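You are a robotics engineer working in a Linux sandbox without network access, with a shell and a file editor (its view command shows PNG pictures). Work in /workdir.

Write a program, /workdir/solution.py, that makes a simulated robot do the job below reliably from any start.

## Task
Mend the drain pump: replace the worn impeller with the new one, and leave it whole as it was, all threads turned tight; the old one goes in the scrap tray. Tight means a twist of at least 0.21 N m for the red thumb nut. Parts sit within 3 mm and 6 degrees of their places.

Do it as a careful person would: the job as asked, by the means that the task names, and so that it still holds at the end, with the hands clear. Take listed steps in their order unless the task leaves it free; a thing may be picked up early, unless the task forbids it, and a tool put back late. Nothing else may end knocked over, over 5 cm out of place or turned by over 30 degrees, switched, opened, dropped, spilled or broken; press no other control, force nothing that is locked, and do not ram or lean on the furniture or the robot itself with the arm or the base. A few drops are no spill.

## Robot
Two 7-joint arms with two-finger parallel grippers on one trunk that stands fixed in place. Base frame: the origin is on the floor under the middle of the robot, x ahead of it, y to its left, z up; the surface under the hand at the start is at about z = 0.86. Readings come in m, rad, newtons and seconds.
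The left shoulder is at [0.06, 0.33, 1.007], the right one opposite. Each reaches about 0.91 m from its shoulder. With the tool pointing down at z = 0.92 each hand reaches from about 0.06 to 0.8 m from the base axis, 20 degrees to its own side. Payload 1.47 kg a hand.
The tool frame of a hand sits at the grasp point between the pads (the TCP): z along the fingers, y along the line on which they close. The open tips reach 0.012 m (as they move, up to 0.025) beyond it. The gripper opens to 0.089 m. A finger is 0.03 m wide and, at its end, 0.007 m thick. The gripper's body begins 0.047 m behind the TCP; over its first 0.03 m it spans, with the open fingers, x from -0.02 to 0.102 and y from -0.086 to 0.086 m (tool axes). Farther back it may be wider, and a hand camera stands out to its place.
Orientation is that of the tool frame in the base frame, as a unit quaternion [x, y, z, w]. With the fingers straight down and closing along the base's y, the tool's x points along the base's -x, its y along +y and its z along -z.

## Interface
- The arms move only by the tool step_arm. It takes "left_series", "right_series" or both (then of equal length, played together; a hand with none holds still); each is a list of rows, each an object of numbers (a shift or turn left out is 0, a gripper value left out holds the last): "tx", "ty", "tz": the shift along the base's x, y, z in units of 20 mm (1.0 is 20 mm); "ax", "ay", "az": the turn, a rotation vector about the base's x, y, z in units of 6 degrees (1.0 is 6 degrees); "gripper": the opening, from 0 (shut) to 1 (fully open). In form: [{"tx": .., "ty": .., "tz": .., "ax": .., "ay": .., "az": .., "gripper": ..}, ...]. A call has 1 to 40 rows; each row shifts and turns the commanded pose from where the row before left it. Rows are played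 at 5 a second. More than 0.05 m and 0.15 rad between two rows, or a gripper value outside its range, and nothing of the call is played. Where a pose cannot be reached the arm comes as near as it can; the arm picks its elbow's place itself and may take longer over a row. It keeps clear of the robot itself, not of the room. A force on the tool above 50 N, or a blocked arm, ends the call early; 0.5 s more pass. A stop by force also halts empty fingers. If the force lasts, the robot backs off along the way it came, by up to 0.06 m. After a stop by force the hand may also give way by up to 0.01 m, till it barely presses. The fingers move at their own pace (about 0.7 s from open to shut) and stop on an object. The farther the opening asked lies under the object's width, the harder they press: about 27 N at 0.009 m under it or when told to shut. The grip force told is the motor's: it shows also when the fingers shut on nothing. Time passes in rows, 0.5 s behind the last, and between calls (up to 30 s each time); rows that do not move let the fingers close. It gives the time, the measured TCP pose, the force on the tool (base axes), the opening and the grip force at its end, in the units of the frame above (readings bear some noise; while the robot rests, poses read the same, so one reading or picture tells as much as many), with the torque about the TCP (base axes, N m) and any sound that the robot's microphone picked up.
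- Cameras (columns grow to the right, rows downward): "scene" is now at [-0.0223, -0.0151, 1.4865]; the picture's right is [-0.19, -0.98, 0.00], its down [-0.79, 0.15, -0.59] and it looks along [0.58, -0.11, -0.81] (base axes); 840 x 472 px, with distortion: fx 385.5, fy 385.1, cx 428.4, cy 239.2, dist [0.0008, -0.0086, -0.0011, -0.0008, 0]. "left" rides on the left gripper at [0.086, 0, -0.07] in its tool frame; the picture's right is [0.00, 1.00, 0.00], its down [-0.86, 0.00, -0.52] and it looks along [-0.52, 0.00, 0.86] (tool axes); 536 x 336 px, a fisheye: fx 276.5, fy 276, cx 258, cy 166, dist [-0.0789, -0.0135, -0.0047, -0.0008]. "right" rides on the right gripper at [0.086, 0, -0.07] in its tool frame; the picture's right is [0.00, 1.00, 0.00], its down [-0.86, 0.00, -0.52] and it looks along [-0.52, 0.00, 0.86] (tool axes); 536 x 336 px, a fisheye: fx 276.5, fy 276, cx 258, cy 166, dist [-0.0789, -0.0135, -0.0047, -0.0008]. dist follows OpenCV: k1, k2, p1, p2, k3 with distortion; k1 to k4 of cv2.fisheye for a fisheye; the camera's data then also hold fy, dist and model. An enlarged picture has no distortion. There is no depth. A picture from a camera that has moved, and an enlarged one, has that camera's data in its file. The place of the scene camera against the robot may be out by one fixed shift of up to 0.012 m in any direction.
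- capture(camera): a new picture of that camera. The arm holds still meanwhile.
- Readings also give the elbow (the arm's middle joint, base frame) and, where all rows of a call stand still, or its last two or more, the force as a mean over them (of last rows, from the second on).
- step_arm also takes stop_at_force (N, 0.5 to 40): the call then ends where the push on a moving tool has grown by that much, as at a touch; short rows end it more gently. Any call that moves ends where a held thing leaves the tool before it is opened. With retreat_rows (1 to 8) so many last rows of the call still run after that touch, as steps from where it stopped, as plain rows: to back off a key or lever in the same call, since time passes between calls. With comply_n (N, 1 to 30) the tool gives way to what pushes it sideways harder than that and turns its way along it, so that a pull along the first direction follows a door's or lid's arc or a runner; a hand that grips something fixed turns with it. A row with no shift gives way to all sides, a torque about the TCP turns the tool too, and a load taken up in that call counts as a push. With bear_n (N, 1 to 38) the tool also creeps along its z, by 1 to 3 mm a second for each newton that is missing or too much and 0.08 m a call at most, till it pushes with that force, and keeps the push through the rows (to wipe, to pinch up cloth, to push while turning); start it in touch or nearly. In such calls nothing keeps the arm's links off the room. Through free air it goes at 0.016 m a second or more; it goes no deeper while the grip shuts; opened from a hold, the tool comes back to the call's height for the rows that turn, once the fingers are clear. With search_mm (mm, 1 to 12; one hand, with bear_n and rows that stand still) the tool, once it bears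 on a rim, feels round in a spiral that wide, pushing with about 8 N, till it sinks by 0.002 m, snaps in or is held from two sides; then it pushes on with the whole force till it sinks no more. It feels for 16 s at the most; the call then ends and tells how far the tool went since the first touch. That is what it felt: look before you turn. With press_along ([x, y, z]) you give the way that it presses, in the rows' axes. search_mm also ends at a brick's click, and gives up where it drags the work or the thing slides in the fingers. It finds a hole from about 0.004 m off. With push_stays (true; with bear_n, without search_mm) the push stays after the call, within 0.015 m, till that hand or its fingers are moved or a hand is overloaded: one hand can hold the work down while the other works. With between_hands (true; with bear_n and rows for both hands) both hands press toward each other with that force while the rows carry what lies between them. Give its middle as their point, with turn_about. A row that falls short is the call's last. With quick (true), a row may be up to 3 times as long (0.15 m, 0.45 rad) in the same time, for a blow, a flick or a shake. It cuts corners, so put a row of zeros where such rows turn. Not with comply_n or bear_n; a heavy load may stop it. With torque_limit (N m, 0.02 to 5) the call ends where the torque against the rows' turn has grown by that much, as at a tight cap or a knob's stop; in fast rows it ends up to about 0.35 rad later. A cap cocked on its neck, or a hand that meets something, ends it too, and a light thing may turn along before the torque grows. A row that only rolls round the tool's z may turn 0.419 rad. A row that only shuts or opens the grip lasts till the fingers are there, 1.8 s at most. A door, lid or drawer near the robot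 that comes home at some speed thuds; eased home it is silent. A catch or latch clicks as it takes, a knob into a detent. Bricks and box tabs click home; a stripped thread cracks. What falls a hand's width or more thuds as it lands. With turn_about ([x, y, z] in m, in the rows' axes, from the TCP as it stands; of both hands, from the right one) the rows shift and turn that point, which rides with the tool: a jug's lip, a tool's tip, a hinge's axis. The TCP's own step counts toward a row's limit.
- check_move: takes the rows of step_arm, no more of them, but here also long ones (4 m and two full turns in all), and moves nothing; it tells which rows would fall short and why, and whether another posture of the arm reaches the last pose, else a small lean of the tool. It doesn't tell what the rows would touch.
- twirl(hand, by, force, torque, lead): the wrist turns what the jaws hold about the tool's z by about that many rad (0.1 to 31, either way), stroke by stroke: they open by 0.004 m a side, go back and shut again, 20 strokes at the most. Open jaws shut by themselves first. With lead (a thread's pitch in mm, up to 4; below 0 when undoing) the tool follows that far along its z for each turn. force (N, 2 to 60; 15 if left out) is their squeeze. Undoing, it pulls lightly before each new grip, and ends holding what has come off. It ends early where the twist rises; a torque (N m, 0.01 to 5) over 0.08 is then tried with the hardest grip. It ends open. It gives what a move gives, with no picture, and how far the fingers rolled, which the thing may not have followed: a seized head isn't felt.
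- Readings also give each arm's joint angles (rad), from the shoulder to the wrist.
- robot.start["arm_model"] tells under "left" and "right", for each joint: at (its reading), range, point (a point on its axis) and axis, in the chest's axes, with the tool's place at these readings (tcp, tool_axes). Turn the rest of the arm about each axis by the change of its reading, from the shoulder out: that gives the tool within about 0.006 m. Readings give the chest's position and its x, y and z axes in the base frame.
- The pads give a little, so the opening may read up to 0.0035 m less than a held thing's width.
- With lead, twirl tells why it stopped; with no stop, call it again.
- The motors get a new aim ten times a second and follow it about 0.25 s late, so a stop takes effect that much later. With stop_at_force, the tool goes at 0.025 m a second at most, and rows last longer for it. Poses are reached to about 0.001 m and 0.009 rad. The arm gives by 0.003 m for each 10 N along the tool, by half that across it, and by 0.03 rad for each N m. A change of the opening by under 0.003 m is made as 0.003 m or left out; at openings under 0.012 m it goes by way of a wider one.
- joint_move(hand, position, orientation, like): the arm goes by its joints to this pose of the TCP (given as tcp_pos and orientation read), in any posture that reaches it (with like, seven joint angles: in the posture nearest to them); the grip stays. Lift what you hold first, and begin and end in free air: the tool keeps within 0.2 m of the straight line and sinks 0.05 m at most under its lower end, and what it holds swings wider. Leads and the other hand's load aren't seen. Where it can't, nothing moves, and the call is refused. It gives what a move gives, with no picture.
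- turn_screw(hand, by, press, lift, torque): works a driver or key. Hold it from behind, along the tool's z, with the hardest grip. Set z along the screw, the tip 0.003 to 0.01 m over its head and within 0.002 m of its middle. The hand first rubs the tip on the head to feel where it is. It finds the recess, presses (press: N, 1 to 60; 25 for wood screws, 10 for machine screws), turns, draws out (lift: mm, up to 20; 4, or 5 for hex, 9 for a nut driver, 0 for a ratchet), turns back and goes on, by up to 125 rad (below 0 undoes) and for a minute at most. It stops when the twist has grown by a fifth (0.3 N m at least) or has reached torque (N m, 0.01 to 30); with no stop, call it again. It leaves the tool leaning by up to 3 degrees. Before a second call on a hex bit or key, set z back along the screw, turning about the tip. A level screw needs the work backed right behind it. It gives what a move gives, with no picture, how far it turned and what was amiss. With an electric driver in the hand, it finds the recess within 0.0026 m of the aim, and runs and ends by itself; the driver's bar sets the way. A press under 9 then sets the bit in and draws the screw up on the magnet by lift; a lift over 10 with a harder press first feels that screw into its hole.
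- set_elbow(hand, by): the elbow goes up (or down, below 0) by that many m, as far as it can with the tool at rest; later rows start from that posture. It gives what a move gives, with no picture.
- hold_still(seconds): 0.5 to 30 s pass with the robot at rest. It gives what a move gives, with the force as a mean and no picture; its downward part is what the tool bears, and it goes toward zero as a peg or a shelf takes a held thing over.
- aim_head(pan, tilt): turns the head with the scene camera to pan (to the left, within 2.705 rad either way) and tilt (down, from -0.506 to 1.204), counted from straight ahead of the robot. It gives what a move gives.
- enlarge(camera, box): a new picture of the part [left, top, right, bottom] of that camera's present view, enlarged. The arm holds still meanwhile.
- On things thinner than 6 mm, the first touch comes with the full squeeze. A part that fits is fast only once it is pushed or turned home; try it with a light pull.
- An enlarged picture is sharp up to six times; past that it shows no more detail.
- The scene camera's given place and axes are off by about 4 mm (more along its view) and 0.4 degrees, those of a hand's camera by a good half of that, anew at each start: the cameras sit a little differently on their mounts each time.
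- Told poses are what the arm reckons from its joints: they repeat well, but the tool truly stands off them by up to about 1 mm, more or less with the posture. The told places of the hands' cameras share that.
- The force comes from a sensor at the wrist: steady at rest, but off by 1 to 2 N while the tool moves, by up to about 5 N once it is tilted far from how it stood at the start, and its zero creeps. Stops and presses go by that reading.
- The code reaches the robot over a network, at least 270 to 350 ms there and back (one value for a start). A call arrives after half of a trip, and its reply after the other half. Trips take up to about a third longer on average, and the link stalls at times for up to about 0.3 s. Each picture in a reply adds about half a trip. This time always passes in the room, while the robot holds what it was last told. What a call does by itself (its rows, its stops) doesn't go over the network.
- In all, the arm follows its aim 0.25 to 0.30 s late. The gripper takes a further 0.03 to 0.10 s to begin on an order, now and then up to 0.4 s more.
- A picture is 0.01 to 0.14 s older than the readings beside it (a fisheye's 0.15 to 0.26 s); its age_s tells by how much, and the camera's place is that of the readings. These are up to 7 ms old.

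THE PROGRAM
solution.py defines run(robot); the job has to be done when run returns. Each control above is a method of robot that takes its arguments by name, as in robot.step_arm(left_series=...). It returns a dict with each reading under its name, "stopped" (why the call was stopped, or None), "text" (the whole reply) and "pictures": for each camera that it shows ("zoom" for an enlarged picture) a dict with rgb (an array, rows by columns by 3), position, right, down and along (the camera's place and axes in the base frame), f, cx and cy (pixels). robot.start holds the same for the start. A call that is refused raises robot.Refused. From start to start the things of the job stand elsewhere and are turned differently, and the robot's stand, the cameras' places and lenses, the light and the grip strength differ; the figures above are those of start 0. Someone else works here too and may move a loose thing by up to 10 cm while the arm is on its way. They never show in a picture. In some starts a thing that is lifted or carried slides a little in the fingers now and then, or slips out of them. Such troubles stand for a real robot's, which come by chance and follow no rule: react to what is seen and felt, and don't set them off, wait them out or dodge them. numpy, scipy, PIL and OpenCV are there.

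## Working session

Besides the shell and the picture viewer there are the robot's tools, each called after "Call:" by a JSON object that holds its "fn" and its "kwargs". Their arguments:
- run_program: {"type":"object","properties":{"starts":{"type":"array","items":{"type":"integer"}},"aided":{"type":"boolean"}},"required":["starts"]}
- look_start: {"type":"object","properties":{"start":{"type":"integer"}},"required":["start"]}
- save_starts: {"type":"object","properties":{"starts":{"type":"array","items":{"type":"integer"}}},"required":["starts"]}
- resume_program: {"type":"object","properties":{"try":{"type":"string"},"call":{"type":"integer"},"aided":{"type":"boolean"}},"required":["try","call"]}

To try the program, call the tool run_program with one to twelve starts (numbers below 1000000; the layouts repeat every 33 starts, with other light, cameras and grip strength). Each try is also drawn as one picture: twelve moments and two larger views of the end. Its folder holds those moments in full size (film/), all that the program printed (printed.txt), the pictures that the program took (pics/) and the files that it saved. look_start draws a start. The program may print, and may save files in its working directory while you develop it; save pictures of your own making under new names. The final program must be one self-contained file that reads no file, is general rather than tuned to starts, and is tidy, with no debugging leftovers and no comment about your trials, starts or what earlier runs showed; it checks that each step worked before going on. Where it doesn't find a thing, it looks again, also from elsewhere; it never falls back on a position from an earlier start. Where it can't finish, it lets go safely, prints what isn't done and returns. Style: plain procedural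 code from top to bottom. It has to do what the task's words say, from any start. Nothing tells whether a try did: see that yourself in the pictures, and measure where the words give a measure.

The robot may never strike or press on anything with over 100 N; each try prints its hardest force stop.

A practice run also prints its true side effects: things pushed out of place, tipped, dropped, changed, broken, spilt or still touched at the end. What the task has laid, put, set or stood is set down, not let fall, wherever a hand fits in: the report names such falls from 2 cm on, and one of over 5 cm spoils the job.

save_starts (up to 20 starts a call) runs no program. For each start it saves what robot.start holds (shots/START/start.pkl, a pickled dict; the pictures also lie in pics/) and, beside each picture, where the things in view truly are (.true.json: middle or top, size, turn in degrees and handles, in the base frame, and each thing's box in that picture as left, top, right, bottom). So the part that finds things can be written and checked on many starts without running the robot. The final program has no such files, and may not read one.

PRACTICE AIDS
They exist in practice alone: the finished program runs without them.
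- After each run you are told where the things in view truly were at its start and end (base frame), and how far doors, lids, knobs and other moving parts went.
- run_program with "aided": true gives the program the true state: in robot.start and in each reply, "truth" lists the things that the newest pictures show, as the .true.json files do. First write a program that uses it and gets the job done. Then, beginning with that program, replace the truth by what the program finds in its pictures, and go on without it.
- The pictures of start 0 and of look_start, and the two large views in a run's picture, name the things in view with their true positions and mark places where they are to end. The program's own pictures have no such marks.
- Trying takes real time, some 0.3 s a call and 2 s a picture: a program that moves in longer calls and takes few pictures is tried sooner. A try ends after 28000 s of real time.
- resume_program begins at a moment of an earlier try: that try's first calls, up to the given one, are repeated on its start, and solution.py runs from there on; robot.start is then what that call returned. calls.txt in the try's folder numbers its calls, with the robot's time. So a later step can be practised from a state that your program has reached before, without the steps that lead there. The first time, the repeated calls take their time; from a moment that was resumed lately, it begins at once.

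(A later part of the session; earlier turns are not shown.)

```bash
cd /workdir; cat dev/p3_fit.py dev/p4_search.py
```

```text
# ---------------------------------------------------------------- fitting shapes to pictures

def hidden(points, eye, shape, pose):
    """Which points the solid prisms of a shape hide from the eye."""
    inverse = np.linalg.inv(pose)
    start = apply(inverse, points)
    ray = apply(inverse, eye) - start
    result = np.zeros(len(start), bool)
    for p in shape:
        if not p['solid']:
            continue
        side = np.roll(p['outline'], -1, 0) - p['outline']
        normals = np.stack([side[:, 1], -side[:, 0]], 1) / np.linalg.norm(side, axis=1)[:, None]
        limits = np.append((normals * p['outline']).sum(1), [p['top'], -p['low']]) - 1.5e-4
        normals = np.vstack([np.pad(normals, ((0, 0), (0, 1))), [[0, 0, 1], [0, 0, -1]]])
        rate = ray @ normals.T
        reach = (limits - start @ normals.T) / np.where(abs(rate) < 1e-9, 1e-9, rate)
        enter = np.where(rate < -1e-9, reach, 0).max(1)
        leave = np.where(rate > -1e-9, reach, 1).min(1)
        result |= enter < leave
    return result


def visible_edges(view, shape, pose, clip=True):
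    """Points on the edges that a view shows, and the edges' directions, in the shape's frame."""
    eye = view['pose'][:3, 3]
    local_eye = apply(np.linalg.inv(pose), eye)
    points, directions = [], []
    for p in shape:
        along = np.roll(p['outline'], -1, 0) - np.roll(p['outline'], 1, 0)
        along = np.pad(along / np.linalg.norm(along, axis=1)[:, None], ((0, 0), (0, 1)))
        sight = local_eye[:2] - p['outline']
        facing = (along[:, 1] * sight[:, 0] - along[:, 0] * sight[:, 1]) / (local_eye[2] - p['low'])
        for kind, z, shown in (('near', p['top'], facing > 0), ('far', p['top'], facing <= 0), ('foot', p['low'], facing > 0)):
            if kind in p['edges']:
                points.append(np.pad(p['outline'][shown], ((0, 0), (0, 1)), constant_values=z))
                directions.append(along[shown])
        if 'sides' in p['edges']:
            middle = p['outline'].mean(0)
            radius = np.linalg.norm(p['outline'][0] - middle)
            offset = local_eye[:2] - middle
            distance = np.linalg.norm(offset)
            if distance > radius + 0.15 * (local_eye[2] - p['top']):
                heights = np.arange(p['top'] - 0.001, p['low'] + 0.001, -0.002)
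                for sign in (1, -1):
                    corner = middle + radius * heading(math.atan2(offset[1], offset[0]) + sign * math.acos(radius / distance))
                    points.append(np.array([[*corner, z] for z in heights]))
                    directions.append(np.tile([0, 0, 1.0], (len(heights), 1)))
    points, directions = np.concatenate(points), np.concatenate(directions)
    placed = apply(pose, points)
    seen = in_picture(view, project(view, placed)) | (not clip)
    for blocker, place in [(shape, pose)] + view['blockers']:
        seen &= ~hidden(placed, eye, blocker, place)
    return points[seen], directions[seen]


def find_edges(view, shape, pose, width):
    """For each visible edge point, the picture's edge that lies within a width (m) across it."""
    points, directions = visible_edges(view, shape, pose)
    if len(points) < 8:
        return None
    placed = apply(pose, points)
    pixels = project(view, placed)
    along = project(view, apply(pose, points + 1e-4 * directions)) - pixels
    along /= np.linalg.norm(along, axis=1)[:, None] + 1e-12
    across = along[:, ::-1] * [1, -1]
    scale = view['f'] / np.linalg.norm(placed - view['pose'][:3, 3], axis=1).mean()
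    reach = max(2.0, width * scale)
    steps = np.arange(-math.ceil(reach + 1), math.ceil(reach + 1) + 0.1, 0.5)
    line = pixels[:, None] + steps[:, None] * across[:, None]
    profile = sum(sample(view['soft'], line + k * along[:, None]) for k in (-2, -1, 0, 1, 2)) / 5
    strength = np.linalg.norm(profile[:, 2:] - profile[:, :-2], axis=2)
    left, middle, right = strength[:, :-2], strength[:, 1:-1], strength[:, 2:]
    steps = steps[2:-2]
    merit = np.where((middle >= left) & (middle > right), np.sqrt(middle), 0) * np.exp(-(steps / reach) ** 2)
    best = (np.arange(len(points)), merit.argmax(1))
    bend = np.maximum(2 * middle[best] - left[best] - right[best], 1e-6)
    shift = steps[best[1]] + np.clip(0.25 * (right[best] - left[best]) / bend, -0.5, 0.5)
    weight = np.clip((merit[best] > 0) * middle[best] / 0.3 - 0.25, 0, 1)
    return dict(view=view, points=points, across=across, found=pixels + shift[:, None] * across,
                weight=weight, scale=scale)


def misfit(edges, pose, view=None):
    """How far, in mm, the shape's edges lie from those found."""
    pixels = project(view or edges['view'], apply(pose, edges['points']))
    return ((pixels - edges['found']) * edges['across']).sum(1) / edges['scale'] * 1000


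def soften(errors, tolerance):
    """Errors rescaled so that large ones count for little."""
    return np.sign(errors) * tolerance * np.sqrt(np.log1p((errors / tolerance) ** 2))


def moved(pose, change):
    return pose @ frame(change[:3], change[3:6])


def fit_pose(views, shape, pose, about, spread, widths=(0.002, 0.001, 0.0006, 0.0006)):
    """The pose near the given one that puts the shape on the pictures' edges, and the share of them that fits.

    spread tells how far the pose may be off along and round the axes of the frame about.
    """
    spread = np.array(spread, float)
    rest = np.linalg.inv(about) @ pose
    change = np.zeros(6)
    for width in widths:
        found = [find_edges(view, shape, moved(about, change) @ rest, width) for view in views]
        found = [edges for edges in found if edges]
        if not found:
            return pose, 0.0
        weight = np.concatenate([edges['weight'] for edges in found])
        gain = weight * math.sqrt(40 * len(found) / len(weight)) / 0.2

        def misses(c):
            return np.concatenate([misfit(edges, moved(about, c) @ rest) for edges in found])

        change = least_squares(lambda c: np.append(gain * soften(misses(c), width * 300), c / spread),
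                               change, x_scale=np.minimum(spread, 0.01), max_nfev=12).x
    close = abs(misses(change)) < max(0.45, 900 / found[0]['scale'])
    return moved(about, change) @ rest, float((close & (weight > 0.2)).sum() / max(len(close), 40 * len(views)))


def best_of(fits):
    return max(fits, key=lambda fit: fit[1], default=(np.eye(4), 0.0))


def fit_mount(views, shape, pose):
    """How a hand camera truly sits on its mount, and the thing's pose, from views of it from several sides."""
    spread = np.array([0.004] * 3 + [0.006] * 3 + [0.02, 0.02, 0.0005, 0.005, 0.005, 0.1])
    change = np.zeros(12)
    for width in (0.006, 0.004, 0.002, 0.001, 0.001, 0.0006, 0.0006):
        for view in views:
            view['pose'] = moved(view['told'], change[:6])
        found = [find_edges(view, shape, moved(pose, change[6:]), width) for view in views]
        found = [edges for edges in found if edges]

        def misses(c):
            return np.concatenate([misfit(e, moved(pose, c[6:]), dict(e['view'], pose=moved(e['view']['told'], c[:6])))
                                   for e in found])

        weight = np.concatenate([e['weight'] for e in found])
        change = least_squares(lambda c: np.append(2 * weight * soften(misses(c), width * 300), c / spread),
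                               change, x_scale=0.003, max_nfev=15).x
    return change[:6], moved(pose, change[6:]), float(((abs(misses(change)) < 0.45) & (weight > 0.2)).mean())


# ---------------------------------------------------------------- searching pictures

def colour_mask(view, colour):
    red, green, blue = np.moveaxis(np.log(cv2.blur(view['rgb'], (3, 3)).astype(np.float32) + 6), 2, 0)
    warm, ruddy, yellow = red - blue, red - green, green - blue
    masks = dict(red=(ruddy > 0.5) & (warm > 0.55) & (yellow < 0.45),
                 yellow=(yellow - ruddy > 0.4) & (ruddy < 0.4),
                 blue=warm < -0.45,
                 tan=(warm > 0.3) & (ruddy > 0.05) & (yellow > 0.12),
                 grey=(abs(warm) < 0.38) & (abs(ruddy) < 0.22))
    return masks[colour].astype(np.float32)


def edge_field(view, blur):
    """At each pixel the direction of the edges nearby, as a vector at twice their normal's angle."""
    gx = cv2.Sobel(view['soft'], cv2.CV_32F, 1, 0) / 8
    gy = cv2.Sobel(view['soft'], cv2.CV_32F, 0, 1) / 8
    xx, yy, xy = (gx * gx).sum(2), (gy * gy).sum(2), (gx * gy).sum(2)
    field = np.stack([xx - yy, 2 * xy], -1) / (xx + yy + 0.05)[..., None]
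    return cv2.GaussianBlur(field, (0, 0), blur)


def likely_poses(view, part, poses, shifts, step):
    """Of some poses, each shifted in many ways, the few where colour and edges best suit a part."""
    mask = colour_mask(view, part['colour'])
    field = edge_field(view, max(0.8, 0.5 * step * view['f'] / np.linalg.norm(poses[0][:3, 3] - view['pose'][:3, 3])))
    scored = []
    for pose in poses if len(shifts) else []:
        pixels = project(view, shifts[:, None] + apply(pose, np.array(part['probes']) / 1000))
        tried = shifts[(sample(mask, pixels) * in_picture(view, pixels)).mean(1) > 0.55]
        if not len(tried):
            continue
        points, directions = visible_edges(dict(view, blockers=[]), part['shape'], frame(np.median(tried, 0)) @ pose, False)
        keep = np.linspace(0, len(points) - 1, min(len(points), 160)).astype(int)
        pixels = project(view, tried[:, None] + apply(pose, points[keep]))
        ahead = project(view, tried[:, None] + apply(pose, points[keep] + 1e-3 * directions[keep]))
        dx, dy = np.moveaxis(ahead - pixels, 2, 0)
        values = sample(field, pixels)
        match = (values[..., 0] * (dy * dy - dx * dx) - values[..., 1] * 2 * dx * dy) / (dx * dx + dy * dy + 1e-9)
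        scores = (match * in_picture(view, pixels)).mean(1)
        scored += [(scores[k], frame(tried[k]) @ pose) for k in np.argsort(-scores)[:30]]
    chosen = []
    for _, pose in sorted(scored, key=lambda entry: -entry[0]):
        if len(chosen) < 3 and all(np.linalg.norm(pose[:3, 3] - other[:3, 3]) > 2.5 * step for other in chosen):
            chosen.append(pose)
    return chosen


def shifts_round(xy, radius, step, taken):
    """Shifts from a place to those round it that are near a hand's reach and not taken by other parts."""
    offsets = np.arange(-radius, radius + step / 2, step)
    shifts = np.stack(np.meshgrid(offsets, offsets, [0.0]), -1).reshape(-1, 3)
    places = xy + shifts[:, :2]
    free = np.max([spare_reach(hand, places, TRAVEL) for hand in SHOULDER], 0) > -0.06
    for place in taken:
        free &= np.linalg.norm(places - place, axis=1) > 0.015
    return shifts[free]


def search(view, part, guess, radius, swing, step, sag, taken=()):
    """The pose of an upright part within a radius and a swing in yaw of a guess, and the share that fits.

    sag tells how far its height may be off, and taken where other parts stand.
    """
    swing = min(swing, part['period'] / 2)
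    turns = np.linspace(-swing, swing, 2 * math.ceil(swing * part['radius'] / step / 1.5) + 1)
    poses = [turned_to(guess, yaw_of(guess) + turn) for turn in turns]
    spread = [0.01, 0.01, sag, 0.002, 0.002, 0.1 if part['period'] else 1e-5]
    widths = (1.5 * step, step, max(0.001, step / 2), 0.0006)
    poses = [guess] + likely_poses(view, part, poses, shifts_round(guess[:2, 3], radius, step, taken), step)
    return best_of(fit_pose([view], part['shape'], pose, pose @ frame([0, 0, 0.7 * part['height']]), spread, widths)
                   for pose in poses)


def search_aslant(views, part, guesses, radius, taken):
    """The pose of a part that may lean, within a radius of some upright guesses, and the share that fits all views."""
    middle = frame([0, 0, part['height'] / 2])
    leans = [np.zeros(3)] + [np.append(lean * heading(k * math.pi / 3 + 2.5 * lean), 0) for lean in (0.2, 0.4) for k in range(6)]
    poses = [guess @ middle @ frame([0, 0, 0], lean) @ np.linalg.inv(middle) for guess in guesses for lean in leans]
    shifts = shifts_round(guesses[0][:2, 3], radius, 0.003, taken)
    spread = [0.01, 0.01, 0.01, 0.15, 0.15, 0.15 if part['period'] else 1e-5]
    fits = []
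    for view in views:
        for pose in likely_poses(view, part, poses, shifts, 0.003):
            pose = fit_pose([view], part['shape'], pose, pose @ middle, spread, (0.004, 0.002))[0]
            fits.append(fit_pose(views, part['shape'], pose, pose @ middle, spread, (0.006, 0.004, 0.002, 0.001, 0.0006)))
    return best_of(fits)


def wood_colour(view, points):
    """Which points on the worktop show the colour of its wood, and how bright they are."""
    pixels = project(view, points)
    red, green, blue = np.moveaxis(np.log(sample(cv2.blur(view['rgb'], (2, 2)), pixels).astype(np.float32) + 6), -1, 0)
    warm, hue = red - blue, red - green - 0.36 * (red - blue)
    seen = in_picture(view, pixels)
    likely = seen & (warm > 0.25) & (abs(hue) < 0.12) & (green > 3.8)
    if not likely.any():
        return likely, green
    typical = np.median(warm[likely])
    return seen & (warm > typical - 0.3) & (warm < typical + 0.5) & (abs(hue - np.median(hue[likely])) < 0.1), green
```

```bash
cd /workdir; cat dev/p5_motion.py dev/p6_space.py
```

```text
# ---------------------------------------------------------------- moving the arms

def tool_pose(job, hand):
    now = job['now']
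    return frame(now[hand + '_tcp_pos'], Rotation.from_quat(now[hand + '_orientation']).as_rotvec())


def force(job, hand):
    return np.array(job['now'][hand + '_contact_force'], float)


def gap(job, hand):
    return job['now'][hand + '_finger_gap']


def pointing_down(xy, z, yaw):
    """The tool with its fingers straight down and its camera on the side that yaw names."""
    return upright(xy, z, yaw) @ np.diag([1.0, -1, -1, 1])


def lifted(pose, height):
    return frame([0, 0, height]) @ pose


def over(pose, z, yaw=None, back=0.0):
    """The tool pointing down over a pose, at its yaw or another, drawn back from the camera's side."""
    yaw = yaw_of(pose) if yaw is None else yaw
    return pointing_down(pose[:2, 3] - back * heading(yaw), z, yaw)


def bearing(hand, xy):
    return math.atan2(xy[1] - SHOULDER[hand][1], xy[0] - SHOULDER[hand][0])


def twist(hand, pose):
    """How far the wrist is rolled from its middle at this pose of the tool."""
    return wrap(yaw_of(pose) - bearing(hand, pose[:2, 3]))


def spare_reach(hand, xy, z):
    """How far within its reach the tool is when it points down there; xy may be an array of places."""
    out = np.linalg.norm(np.asarray(xy) - SHOULDER[hand][:2], axis=-1)
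    return np.minimum(0.628 - np.hypot(out - 0.076, z + 0.247 - SHOULDER[hand][2]), out - 0.2)


def reaches(hand, xy, z):
    return spare_reach(hand, xy, z) > 0


def drawn_in(hand, pose):
    """A pose of the tool, drawn toward the shoulder if it is out of reach."""
    shifts = -np.arange(0, 0.2, 0.005)[:, None] * heading(bearing(hand, pose[:2, 3]))
    return upright(shifts[reaches(hand, pose[:2, 3] + shifts, pose[2, 3]).argmax()], 0) @ pose


def row(shift=(0, 0, 0), turn=(0, 0, 0)):
    values = np.append(np.array(shift) / 0.02, np.degrees(turn) / 6)
    return dict(zip(('tx', 'ty', 'tz', 'ax', 'ay', 'az'), map(float, values)))


def rows_between(hand, start, end, stride):
    """Rows from one pose to another that turn the wrist the way round it can go."""
    spin = twist(hand, end) - twist(hand, start) + bearing(hand, end[:2, 3]) - bearing(hand, start[:2, 3])
    lean = Rotation.from_matrix(end[:3, :3] @ (upright([0, 0], 0, spin) @ start)[:3, :3].T).as_rotvec()
    shift = end[:3, 3] - start[:3, 3]
    count = max(1, math.ceil(np.linalg.norm(shift) / stride), math.ceil((abs(spin) + np.linalg.norm(lean)) / 0.145))
    turns = [Rotation.from_rotvec(lean * k / count) * Rotation.from_rotvec([0, 0, spin * k / count])
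             for k in range(count + 1)]
    return [row(shift / count, (after * before.inv()).as_rotvec()) for before, after in zip(turns, turns[1:])]


def play(job, hand, rows, **options):
    """Plays rows and keeps track of the commanded pose. Returns why they were stopped, if they were."""
    for first in range(0, len(rows), 40):
        job['now'] = job['robot'].step_arm(**{hand + '_series': rows[first:first + 40]}, **options)
        if job['now']['stopped']:
            break
    aim = job['aim'][hand].copy()
    for r in rows:
        aim[:3, :3] = Rotation.from_rotvec(np.radians([6 * r['ax'], 6 * r['ay'], 6 * r['az']])).as_matrix() @ aim[:3, :3]
        aim[:3, 3] += [0.02 * r['tx'], 0.02 * r['ty'], 0.02 * r['tz']]
    gave_way = job['now']['stopped'] or set(options) & {'bear_n', 'comply_n', 'torque_limit'}
    job['aim'][hand] = tool_pose(job, hand) if gave_way else aim
    trace(job, hand, len(rows), options)  #D
    return job['now']['stopped']


def fingers_to(opening):
    return dict(row(), gripper=opening / 0.089)


def allow_for_sag(job, hand):
    """Draws the commanded pose, as it is noted, toward the measured one: the next move makes up for the rest."""
    aim, now = job['aim'][hand], tool_pose(job, hand)
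    miss = np.linalg.inv(aim) @ now
    job['aim'][hand] = aim @ frame(0.6 * miss[:3, 3], 0.5 * Rotation.from_matrix(miss[:3, :3]).as_rotvec())


def move(job, hand, *poses, stride=0.04, opening=None, **options):
    rows = []
    for start, end in zip((job['aim'][hand],) + poses, poses):
        rows += rows_between(hand, start, end, stride)
    if opening is not None:
        rows[0]['gripper'] = opening / 0.089
    stopped = play(job, hand, rows, **options)
    allow_for_sag(job, hand)
    return stopped


def held_at(job):
    return tool_pose(job, job['held']['hand']) @ job['held']['grip']


def lose(job, name, at):
    """Notes that a part has to be looked for, round the pose where it was last known."""
    job['held'] = None
    job['at'][name] = upright(at[:2, 3], TABLE, yaw_of(at))
    job['fitted'].pop(name, None)
    job['lost'].add(name)


def check_hold(job):
    if job['held'] and not holds(job, job['held']['hand'], job['held']['name']):
        name = job['held']['name']
        lose(job, name, held_at(job))
        raise RuntimeError(f'the {name} slipped out of the fingers')


def holds(job, hand, name):
    return abs(gap(job, hand) - PARTS[name]['width'] + 0.0005) < 0.004


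def go(job, hand, *poses, **options):
    """A move through free air that has to arrive, as near as the arm reaches."""
    poses = [drawn_in(hand, pose) for pose in poses]
    for _ in range(3):
        stopped = move(job, hand, *poses, **options)
        check_hold(job)
        miss = np.linalg.norm(tool_pose(job, hand)[:3, 3] - poses[-1][:3, 3])
        if stopped or not 0.003 < miss < 0.02:
            break
        poses = poses[-1:]
    if miss > 0.005:
        job['aim'][hand] = tool_pose(job, hand)
        raise RuntimeError(f'the {hand} hand did not get where it should')


def travel(job, hand, pose, **options):
    """Up to a safe height, across, and down to a pose; a long way down it feels for what may have come to stand there."""
    way = [job['aim'][hand], pose]
    if np.linalg.norm(way[0][:2, 3] - pose[:2, 3]) > 0.02 or abs(wrap(yaw_of(way[0]) - yaw_of(pose))) > 0.2:
        height = carry_height(job['held']['name']) if job['held'] else TRAVEL
        way[1:1] = [lifted(p, height - p[2, 3]) for p in way if p[2, 3] < height - 0.002]
    options['stride'] = 0.03 if job['held'] else 0.04
    if pose[2, 3] < min(way[-2][2, 3], TRAVEL) - 0.07:
        go(job, hand, *way[1:-1], lifted(pose, 0.065), **options)
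        go(job, hand, pose, stride=0.005, stop_at_force=8)
    else:
        go(job, hand, *way[1:], **options)


def settle(job, hand, pose, tolerance=0.0006):
    """Trims the command till the tool is measured at the pose, unless it bears on something."""
    for _ in range(4):
        miss = (pose - tool_pose(job, hand))[:3, 3]
        if max(np.linalg.norm(miss[:2]), abs(miss[2]) / 2) < tolerance or np.linalg.norm(force(job, hand)) > 7:
            return
        move(job, hand, pose)


def stand_aside(job, hand):
    """Takes an empty hand up and out of the way, along the worktop's front."""
    if job['working'] == hand:
        aim = job['aim'][hand]
        aim = lifted(aim, max(0, TRAVEL - aim[2, 3]))
        go(job, hand, aim, doorway(hand, aim[:2, 3]))
        job['working'] = None
    go(job, hand, pointing_down(ASIDE[hand], HIGH + 0.05, bearing(hand, ASIDE[hand])))


def doorway(hand, xy):
    """Where a hand passes between its place aside and its work at xy, clear of all that stands tall."""
    place = [0.27, np.clip(xy[1], SHOULDER[hand][1] - 0.43, SHOULDER[hand][1] + 0.43)]
    return pointing_down(place, HIGH, bearing(hand, place))


def use(job, hand, xy):
    """Makes this hand the one over the worktop, near xy."""
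    if job['working'] != hand:
        if job['working']:
            stand_aside(job, job['working'])
        go(job, hand, doorway(hand, xy))
        job['working'] = hand


# ---------------------------------------------------------------- room on the worktop

def map_worktop(job, view):
    """From a scene picture: each cell's distance from all that is not bare worktop, from clutter and from tall things."""
    wood, brightness = wood_colour(view, GRID)
    wood &= brightness > ndimage.median_filter(brightness, 11) - 0.3
    pump = job['at']['pump'][:2, 3]
    shares = wood[:, abs(GRID[0, :, 1] - pump[1] - 0.1) < 0.4].mean(1)
    job['front'] = GRID[(shares < 0.08) & (GRID[:, 0, 0] < pump[0]), 0, 0].max(initial=GRID[0, 0, 0])
    wood &= GRID[..., 0] > job['front']
    if not wood.any():
        raise RuntimeError('the worktop is not to be seen')
    labels = ndimage.label(wood)[0]
    wood = labels == np.bincount(labels[wood]).argmax()
    labels = ndimage.label(~wood, np.ones((3, 3)))[0]
    wood |= np.bincount(labels.ravel())[labels] < 3
    on_top = GRID[..., 0] > job['front'] + 0.028
    known = hidden(GRID.reshape(-1, 3), view['pose'][:3, 3], pump_part(job)['shape'], job['at']['pump'])
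    known = ndimage.binary_dilation(known.reshape(wood.shape), iterations=4)
    job['behind the pump'] = known & on_top
    for name in loose_things(job):
        known |= cells_within(job['at'][name][:2, 3], 0.08)
    clutter = ~wood & on_top & ~known
    job['bare'] = distances_from(~(wood & on_top))
    job['clutter'] = distances_from(clutter)
    job['tall'] = distances_from(ndimage.binary_opening(clutter, np.ones((9, 9))))


def cells_within(xy, radius):
    return np.linalg.norm(GRID[..., :2] - xy, axis=2) < radius


def distances_from(cells):
    return ndimage.distance_transform_edt(~cells) * CELL if cells.any() else np.ones(cells.shape)


def on_map(chart, xy):
    cells = np.round((np.asarray(xy) - GRID[0, 0, :2]) / CELL).astype(int)
    cells = np.clip(cells, 0, np.array(chart.shape) - 1)
    return chart[cells[..., 0], cells[..., 1]]


def loose_things(job):
    """The known things that lie about: not the pump, nor what is in it, in a hand or lost."""
    held = job['held']['name'] if job['held'] else None
    return [name for name in job['at'] if name not in ('pump', held, *job['fitted'], *job['lost'])]


def obstacles(job):
    """The known things as upright cylinders: middle, radius and top."""
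    pump = job['at']['pump']
    discs = [(pump[:2, 3], 0.062, TABLE + 0.154), (pump[:2, 3], 0.013, TABLE + 0.154)]
    for side in (-1, 1):
        discs.append((apply(pump, [side * STUD, 0, 0])[:2], 0.004, TABLE + 0.148))
        discs += [(apply(pump, [side * 0.055, y, 0])[:2], 0.035, TABLE + 0.006) for y in (-0.03, 0.03)]
    for name in loose_things(job):
        discs.append((job['at'][name][:2, 3], PARTS[name]['radius'], job['at'][name][2, 3] + PARTS[name]['height']))
    return discs


def clearance(job, xy, z, yaws, opening):
    """For each place and yaw, how far the gripper keeps from things, other than those that it stands right over."""
    half = opening / 2
    x, y, height = np.array([(x, side * y, z + height) for side in (-1, 1) for x, y, height in (
        (-0.016, half + 0.01, -0.025), (0.016, half + 0.01, -0.025), (0, half + 0.01, -0.025),
        (-0.016, half + 0.036, 0.012), (0.016, half + 0.036, 0.012), (0, half + 0.036, 0.012),
        (-0.02, half + 0.052, 0.04), (0.02, half + 0.052, 0.04), (0, half + 0.052, 0.04), (-0.04, 0.02, 0.045),
        (0.06, 0.025, 0.045), (0.08, 0.025, 0.045), (0.104, 0.022, 0.045))]).T
    cos, sin = np.cos(yaws)[:, None], np.sin(yaws)[:, None]
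    xy = np.asarray(xy)[..., None, None, :]
    points = xy + np.stack([cos * x - sin * y, sin * x + cos * y], -1)
    room = np.where(height < TALL, on_map(job['tall'], points) - 0.01, 1.0)
    room = np.where(height < TABLE + 0.055, np.minimum(room, on_map(job['clutter'], points) + 0.004), room)
    for middle, radius, top in obstacles(job):
        apart = np.maximum(np.linalg.norm(points - middle, axis=-1) - radius, 2 * (height - top))
        room = np.where(np.linalg.norm(xy - middle, axis=-1) > radius, np.minimum(room, apart), room)
    return room.min(-1)


def arm_room(job, hand, xy, z):
    """For each place, how far the wrist and the forearm, which rises toward the shoulder, keep from tall things."""
    back = SHOULDER[hand][:2] - xy
    back /= np.linalg.norm(back, axis=-1, keepdims=True)
    room = np.ones(np.shape(xy)[:-1])
    for distance in np.arange(0, 0.3, 0.03):
        if z + 0.19 + 0.3 * max(0, distance - 0.09) < TALL:
            room = np.minimum(room, on_map(job['tall'], xy + distance * back) - 0.06 - 0.1 * distance)
    return room


def choose_yaw(job, hand, xy, z, opening, prefer, period=0.0):
    """The hand's yaw with room for the gripper that is nearest the one preferred, in steps of a period."""
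    yaws = prefer + np.arange(-math.pi, math.pi - 1e-6, period or math.pi / 18)
    yaws = yaws[abs(wrap(yaws - bearing(hand, xy))) < 2.2]
    room = clearance(job, xy, z, yaws, opening)
    if room.max() < 0:
        raise RuntimeError('there is no room for the gripper')
    return yaws[(np.minimum(room, 0.018) - 0.002 * abs(yaws - prefer)).argmax()]


def free_arc(job, name):
    """The widest range of yaws through which the right hand can roll at a nut."""
    seat = seat_of(job, name)[:3, 3]
    yaws = bearing('right', seat) + np.linspace(-2.3, 2.3, 47)
    room = clearance(job, seat[:2], seat[2] + PARTS[name]['hold'], yaws, PARTS[name]['opening'])
    labels = ndimage.label(room > min(0.012, np.median(room) - 1e-4))[0]
    arc = yaws[labels == np.bincount(labels[labels > 0]).argmax()]
    if len(arc) < 6 or np.median(room) < -0.005:
        raise RuntimeError('there is no room to turn the nut')
    return arc[0], arc[-1]


def carry_height(name):
    """The TCP's height at which a part in the hand clears the studs."""
    return max(TRAVEL, TABLE + 0.17 + PARTS[name]['hold'])


def footprint(name):
    """The radius of bare worktop that a part and the fingers round it need."""
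    return min(max(PARTS[name]['radius'], 0.028), 0.05)


def hand_for(job, name, wanted='right'):
    """The wanted hand, if it reaches a thing, or else the one that comes nearer."""
    xy = job['at'][name][:2, 3]
    return wanted if reaches(wanted, xy, TRAVEL + 0.01) else max(SHOULDER, key=lambda hand: spare_reach(hand, xy, TRAVEL))


def room_for(job, name, places):
    """At each place, how much room a part and the gripper would have. Some parts have to suit both hands."""
    part = PARTS[name]
    room = np.minimum(on_map(job['bare'], places) - footprint(name), on_map(job['tall'], places) - part['radius'] - 0.005)
    for middle, radius, top in obstacles(job):
        own = max(footprint(name), part['radius'] * (top > TABLE + 0.013))
        room = np.minimum(room, np.linalg.norm(places - middle, axis=1) - radius - own)
    for hand in SHOULDER if 'impeller' in name or job['working'] == 'left' else ['right']:
        yaws = bearing(hand, job['at']['pump'][:2, 3]) + np.linspace(-1.6, 1.6, 9)
        room = np.minimum(room, clearance(job, places, TABLE + part['hold'], yaws, part['opening']).max(1) + 0.004)
        room = np.minimum(room, spare_reach(hand, places, carry_height(name) + 0.005))
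        room = np.minimum(room, arm_room(job, hand, places, TABLE + part['hold']))
    for share in (0.25, 0.5, 0.75):
        on_the_way = places + share * (job['at']['pump'][:2, 3] - places)
        room = np.minimum(room, on_map(job['tall'], on_the_way) - max(part['radius'], 0.04))
    return room


def choose_spot(job, name):
    """A bare place for a part near the pump that leaves places for the parts still to come out."""
    later = []
    if 'worn impeller' in job['fitted']:
        later = [other for other in NUTS + ('cover', 'strainer') if other in job['fitted']]
        later += ['worn impeller'] * ('left' in (hand_for(job, 'tray'), hand_for(job, 'new impeller')))
    places = GRID[::2, ::2, :2].reshape(-1, 2)
    places = places[(on_map(job['bare'], places) > 0.025) & (np.linalg.norm(places - job['at']['pump'][:2, 3], axis=1) < 0.36)]
    cost = np.linalg.norm(places - job['at']['pump'][:2, 3], axis=1) + 2 * np.maximum(0, job['front'] + 0.1 - places[:, 0])
    rooms = {other: room_for(job, other, places) for other in [name] + later}
    chance = np.random.default_rng(0)
    for names in (sorted(rooms, key=lambda other: -PARTS[other]['radius']), [name]):
        for margin in (0.021, 0.017, 0.013, 0.009, 0.006, 0.003):
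            for trial in range(100):
                spots = {}
                for part in names:
                    free = rooms[part] > margin
                    for other, spot in spots.items():
                        first, second = sorted((part, other), key=list(rooms).index)
                        apart = PARTS[first]['radius'] + max(PARTS[second]['radius'], 0.028)
                        free &= np.linalg.norm(places - spot, axis=1) > apart + margin
                    if not free.any():
                        break
                    spots[part] = places[free][(cost + places @ chance.normal(0, trial / 20, 2))[free].argmin()]
                else:
                    log('spots', margin, trial, {n: np.round(p, 3).tolist() for n, p in spots.items()})  #D
                    job['plan'] = spots  #D
                    return spots[name]
    raise RuntimeError(f'there is no free place for the {name}')
```

```bash
cd /workdir; cat dev/p7_look.py
```

```text
# ---------------------------------------------------------------- looking

def seat_of(job, name, height=0.0):
    return job['at']['pump'] @ frame(np.add(PARTS[name]['seat'], [0, 0, height]))


def pump_part(job, without=None):
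    """How the pump looks with the parts that are now in it."""
    fitted = {name: height for name, height in job['fitted'].items() if name != without}
    shape = list(MOTOR)
    for name, height in fitted.items():
        x, _, z = PARTS[name]['seat']
        if 'cover' not in job['fitted'] or name == 'cover' or name in NUTS:
            shape += raised(IMPELLER if 'impeller' in name else PARTS[name]['shape'], z + height, x)
    part = dict(PARTS['pump'], shape=shape)
    if all(name in fitted for name in NUTS):
        part.update(colour='red', probes=ring(8, 142, -1000 * STUD) + ring(8, 142, 1000 * STUD))
    return part


def part_of(job, name):
    return pump_part(job) if name == 'pump' else PARTS[name]


def hand_view(job, hand, point=None, size=None):
    """A picture from a hand's camera: enlarged round a point, or else whole."""
    robot, camera = job['robot'], job['camera'][hand]
    if point is None:
        view = make_view(robot.capture(camera=hand)['pictures'][hand])
    else:
        lens = dict(camera['lens'], pose=tool_pose(job, hand) @ camera['mount'])
        middle = project(lens, point)
        half = min(167, lens['f'] * size / 2 / np.linalg.norm(point - lens['pose'][:3, 3]))
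        left, top = np.clip(middle - half, 0, np.array(lens['rgb'].shape[1::-1]) - 2 * half)
        corners = [int(left), int(top), int(left + 2 * half), int(top + 2 * half)]
        view = make_view(robot.enlarge(camera=hand, box=corners)['pictures']['zoom'])
    view['tool'] = view['told'] @ np.linalg.inv(camera['mount'])
    view['pose'] = moved(view['told'], camera['error'])
    view['blockers'] = [(fingers(gap(job, hand)), view['tool'])]
    if job['held']:
        view['blockers'].append((PARTS[job['held']['name']]['shape'], view['tool'] @ job['held']['grip']))
    return view


def scene_view(job):
    view = make_view(job['robot'].capture(camera='scene')['pictures']['scene'])
    view['pose'] = frame(job['scene shift']) @ view['told']
    return view


def support(view, name, pose):
    """The height that a part stands at: on the worktop, or on the floor of the dish or the tray."""
    around = apply(pose, np.array(ring(1000 * PARTS[name]['radius'] + 7, 0)) / 1000)
    pixels = project(view, around)
    coloured = sample(colour_mask(view, 'red') + colour_mask(view, 'blue'), pixels).mean() > 0.45
    return TABLE + 0.004 * (coloured and name not in ('pump', 'tray'))


def other_parts(job, name):
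    """Where the parts stand that might be taken for this one."""
    places = [job['at'][other] for other in loose_things(job) if other not in (name, 'tray') and name != 'tray']
    places += [seat_of(job, other) for other in NUTS if name in NUTS and other in job['fitted']]
    return [place[:2, 3] for place in places]


def glance(job, hand, name, radius=0.025):
    """Looks from where the hand is for a thing near its known place, and notes its pose if it is there."""
    part, guess = part_of(job, name), job['at'][name]
    middle = [0, 0, 0.7 * part['height']]
    view = hand_view(job, hand, apply(guess, middle), 2 * part['radius'] + 1.5 * radius + 0.01)
    swing = 0.15 if name in ('pump', 'cover') else math.pi
    sag = 0.001 if job['camera'][hand]['error'].any() else 0.004
    pose, share = search(view, part, guess, radius, swing, 0.0015 if radius < 0.03 else 0.002, sag, other_parts(job, name))
    if share > 0.4 and abs(support(view, name, pose) - guess[2, 3]) > 0.003:
        guess = upright(pose[:2, 3], support(view, name, pose), yaw_of(pose))
        pose, share = search(view, part, guess, 0.006, swing, 0.0015, sag)
    if name == 'pump' and share < GOOD_FIT:  # a part may sit askew on the motor
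        motor = dict(part, shape=MOTOR + [dict(p, edges='') for p in part['shape'][len(MOTOR):]])
        pose, share = search(view, motor, guess, radius, swing, 0.0015, sag)
        share -= 0.2
        log('DROP motor alone', round(share, 2))  #D
    record(job, 'glance', name, view, part['shape'], pose, share)  #D
    if share < GOOD_FIT:
        return False
    job['at'][name] = frame((apply(pose, middle) - apply(guess, middle)) * [1, 1, 0]) @ turned_to(guess, yaw_of(pose))
    job['view'] = view
    return True


def scan(job, view, name, middle, radius, step):
    """Searches a wide picture for a thing, and notes its pose if it is there."""
    unknown = upright(middle, TABLE + 0.004 * ('impeller' in name), bearing('right', middle) - math.pi / 2)
    part, guess = part_of(job, name), job['at'].get(name, unknown).copy()
    guess[:2, 3] = middle
    pose, share = search(view, part, guess, radius, math.pi, step, 0.002, other_parts(job, name))
    record(job, 'scan', name, view, part['shape'], pose, share)  #D
    if share < GOOD_FIT:
        return False
    guess[:3, 3] = *pose[:2, 3], guess[2, 3] if name == 'pump' else support(view, name, pose)
    job['at'][name] = turned_to(guess, yaw_of(pose))
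    return True


def viewpoint_near(job, hand, xy, turn, back, z):
    """A pose for looking at a place that is in reach and clear of tall things, if there is one."""
    home = bearing(hand, xy)
    places = xy - back * heading(home + turn) - np.arange(0, 0.3, 0.02)[:, None] * heading(home)
    places = places[reaches(hand, places, z) & (on_map(job['tall'], places) > 0.06)]
    return pointing_down(places[0], z, home + turn) if len(places) else None


def hunt(job, hand, name):
    """Finds a thing that is not where it was: from several sides with the hand's camera, then with the head's."""
    middle = job['at'][name][:2, 3]
    use(job, hand, middle)
    for turn, back in ((0, 0.03), (2.0, 0.03), (-2.0, 0.03), (1.0, -0.08), (-1.0, -0.08)):
        pose = viewpoint_near(job, hand, middle, turn, back, TRAVEL + 0.05)
        if pose is not None:
            travel(job, hand, pose)
            if scan(job, hand_view(job, hand, np.append(middle, TABLE + 0.02), 0.45), name, middle, 0.2, 0.003):
                return
    if not job['held']:
        stand_aside(job, hand)
        if scan(job, scene_view(job), name, (0.5, 0), 0.45, 0.004):
            return
    raise RuntimeError(f'the {name} is not to be found')


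def find_fallen(job, hand, name, middle, radius, heights):
    """Looks from three sides for a part that may lie aslant, and notes its pose if it is there."""
    part, views = PARTS[name], []
    use(job, hand, middle)
    for turn in (-1.4, 0, 1.4):
        pose = viewpoint_near(job, hand, middle, turn, 0.02, TRAVEL + 0.015)
        if pose is not None:
            travel(job, hand, pose, opening=0.07)
            views.append(hand_view(job, hand, np.append(middle, np.mean(heights) + part['height'] / 2), 2 * (radius + part['radius'])))
            views[-1]['blockers'].append((pump_part(job)['shape'], job['at']['pump']))
    if 'impeller' in name:
        part = dict(part, shape=IMPELLER, period=0)
    turns = np.linspace(-0.3, 0.3, 7) if part['period'] else [0]
    guesses = [upright(middle, z, yaw_of(job['at'][name]) + turn) for z in heights for turn in turns]
    pose, share = search_aslant(views, part, guesses, radius, other_parts(job, name))
    for view in views: record(job, 'fallen', name, view, part['shape'], pose, share)  #D
    if share > GOOD_FIT:
        job['at'][name] = pose
    return share > GOOD_FIT


def survey(job):
    """Finds the pump, the tray and the new impeller with the head's camera, and maps the worktop."""
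    wanted = ['pump', 'tray', 'new impeller']
    for pan, tilt in (job['head'], (0, 0.85), (-0.35, 0.85), (0.35, 0.85)):
        job['robot'].aim_head(pan=pan, tilt=tilt)
        view = scene_view(job)
        wanted = [name for name in wanted if not scan(job, view, name, (0.5, 0), 0.42, 0.004)]
        if not wanted:
            map_worktop(job, view)
            return view
    raise RuntimeError('not found: ' + ', '.join(wanted))


def calibrate(job):
    """Measures how the right hand's camera sits, from views of the whole pump."""
    hand = 'right'
    for _ in range(3):
        use(job, hand, job['at']['pump'][:2, 3])
        views = []
        for turn, back in ((0, 0.03), (-1.9, 0.0), (-0.9, 0.04), (0.9, 0.0), (1.9, 0.03)):
            middle = job['at']['pump'][:2, 3]
            yaw = bearing(hand, middle) + turn
            travel(job, hand, pointing_down(middle - back * heading(yaw), TRAVEL, yaw), opening=0.06)
            if turn:
                views.append(hand_view(job, hand, apply(job['at']['pump'], [0, 0, 0.11]), 0.17))
            elif glance(job, hand, 'pump', 0.045):
                views.append(job['view'])
            else:
                hunt(job, hand, 'pump')
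                break
        else:
            error, pose, share = fit_mount(views, pump_part(job)['shape'], job['at']['pump'])
            log('mount', np.round(error * 1000, 2), np.round(pose[:3, 3], 4), np.round(pose[:2, 2], 4), share)  #D
            for view in views: record(job, 'mount', 'pump', view, pump_part(job)['shape'], pose, share)  #D
            if share > 0.65:
                job['camera'][hand]['error'], job['at']['pump'] = error, pose
                log('pump yaw', round(math.degrees(yaw_of(job['at']['pump']))), [t['yaw'] for t in DBG['truth'] if 'motor' in t['name']])  #D
                return
    raise RuntimeError('the pump could not be measured')


def find(job, hand, name, viewpoint, opening=None):
    """Takes the hand to the pose that viewpoint gives for a thing, and finds the thing's exact pose from there."""
    for _ in range(4):
        before = job['at'][name]
        if hand_for(job, name, hand) != hand and not reaches(hand, before[:2, 3], TRAVEL - 0.015):
            raise RuntimeError(f'the {name} is out of reach of the {hand} hand')
        use(job, hand, before[:2, 3])
        travel(job, hand, viewpoint(), opening=opening)
        if not glance(job, hand, name):
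            hunt(job, hand, name)
        elif np.linalg.norm(job['at'][name][:2, 3] - before[:2, 3]) < 0.02:
            return
    raise RuntimeError(f'the {name} is not where it seems to be')


def inspect(job, name):
    """Looks at a part in the pump, from other sides if need be. Returns its height over its seat, if it is seen."""
    part = PARTS[name]
    for turn in (0, -1.0, 1.0):
        find(job, 'right', 'pump', lambda: over(seat_of(job, name), TRAVEL - 0.015, yaw_of(job['at']['pump']) + part['side'] + turn, 0.01),
             part['opening'])
        view = dict(job['view'], blockers=job['view']['blockers'] + [(pump_part(job, name)['shape'], job['at']['pump'])])
        shape = IMPELLER if 'impeller' in name else part['shape']
        poses = [seat_of(job, name, height) for height in np.arange(0, part['entry'], 0.003)]
        pose, share = best_of(fit_pose([view], shape, p, p, [0.0003, 0.0003, 0.002, 0.005, 0.005, 0.005]) for p in poses)
        record(job, 'inspect', name, view, shape, pose, share)  #D
        if share > 0.6:
            height = (np.linalg.inv(seat_of(job, name)) @ pose)[2, 3]
            log('height', name, round(height * 1000, 1))  #D
            if abs(height - job['fitted'][name]) > 0.0015:
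                job['fitted'][name] = max(0.0, height)
            return height
    return None


def view_worktop(job, hand, cells):
    """Of some cells, those where the hand's camera shows wood, and those where it shows something unknown."""
    view = hand_view(job, hand)
    seen = in_picture(view, project(view, GRID[cells]))
    known = [(PARTS[name]['shape'], job['at'][name]) for name in loose_things(job)]
    for shape, pose in view['blockers'] + known + [(pump_part(job)['shape'], job['at']['pump'])]:
        seen &= ~hidden(GRID[cells], view['pose'][:3, 3], shape, pose)
    wood, covered = np.zeros((2,) + cells.shape, bool)
    wood[cells] = seen & wood_colour(view, GRID[cells])[0]
    covered[cells] = seen & ~wood[cells]
    return wood, covered


def look_behind_pump(job):
    """Adds to the map the bare worktop that the pump hides from the head."""
    middle = job['at']['pump'][:2, 3]
    travel(job, 'right', pointing_down(middle, TRAVEL + 0.03, 1.2))
    wood = view_worktop(job, 'right', cells_within(middle, 0.25))[0]
    job['bare'] = distances_from((job['bare'] == 0) & ~(wood & job['behind the pump']))


def is_bare(job, hand, xy, radius):
    """Whether the hand's camera shows bare worktop round xy. What it shows instead goes on the map."""
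    covered = view_worktop(job, hand, cells_within(xy, 0.13))[1]
    room = distances_from(ndimage.binary_opening(covered, np.ones((5, 5))))
    log('bare', round(float(on_map(room, xy)), 3), round(float(on_map(job['bare'], xy)), 3), radius)  #D
    if on_map(room, xy) > radius - 0.005:
        return True
    job['bare'] = np.minimum(job['bare'], room)
    return False


def measure_hold(job):
    """Measures how the held part sits in the fingers, in which it may have turned or slid."""
    held = job['held']
    part, hand = PARTS[held['name']], held['hand']
    view = hand_view(job, hand, apply(held_at(job), [0, 0, 0.5 * part['height']]), 2 * part['radius'] + 0.035)
    view['blockers'] = view['blockers'][:1]
    pads, before = view['tool'] @ frame([0, 0, 0.018]), view['tool'] @ held['grip']
    turned = [before @ upright([0, 0], 0, 0.075 * k) for k in (sorted(range(-7, 8), key=abs) if part['period'] else [0])]
    spin = 0.04 if part['period'] else 1e-5
    firm, loose = [0.002, 0.002, 0.0005, 0.003, 0.003, spin], [0.003, 0.002, 0.003, 0.01, 0.1, spin]
    pose, share = best_of(fit_pose([view], part['shape'], frame(x * pads[:3, 0]) @ p, pads, firm, (0.003, 0.002, 0.001, 0.0006))
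                          for p in turned for x in (0, -0.003, 0.003))
    record(job, 'hold', held['name'], view, part['shape'], pose, share)  #D
    fits = [fit_pose([view], part['shape'], pose, pads, loose)]
    if fits[0][1] < 0.75:
        poses = [pads @ frame([0, 0, 0], [0, pitch, 0]) @ np.linalg.inv(pads) @ p
                 for pitch in np.linspace(-0.45, 0.45, 19) for p in turned]
        shifts = np.array([[x, 0, z] for x in np.arange(-8, 9) for z in np.arange(-4, 14)]) / 1000 @ pads[:3, :3].T
        fits += [fit_pose([view], part['shape'], p, pads, loose) for p in likely_poses(view, part, poses, shifts, 0.0015)]
    slid, slid_share = best_of(fits)
    if slid_share > share + 0.04:
        pose, share = slid, slid_share
        record(job, 'slid', held['name'], view, part['shape'], slid, slid_share)  #D
    if share > 0.45:
        held['grip'] = np.linalg.inv(view['tool']) @ pose
```

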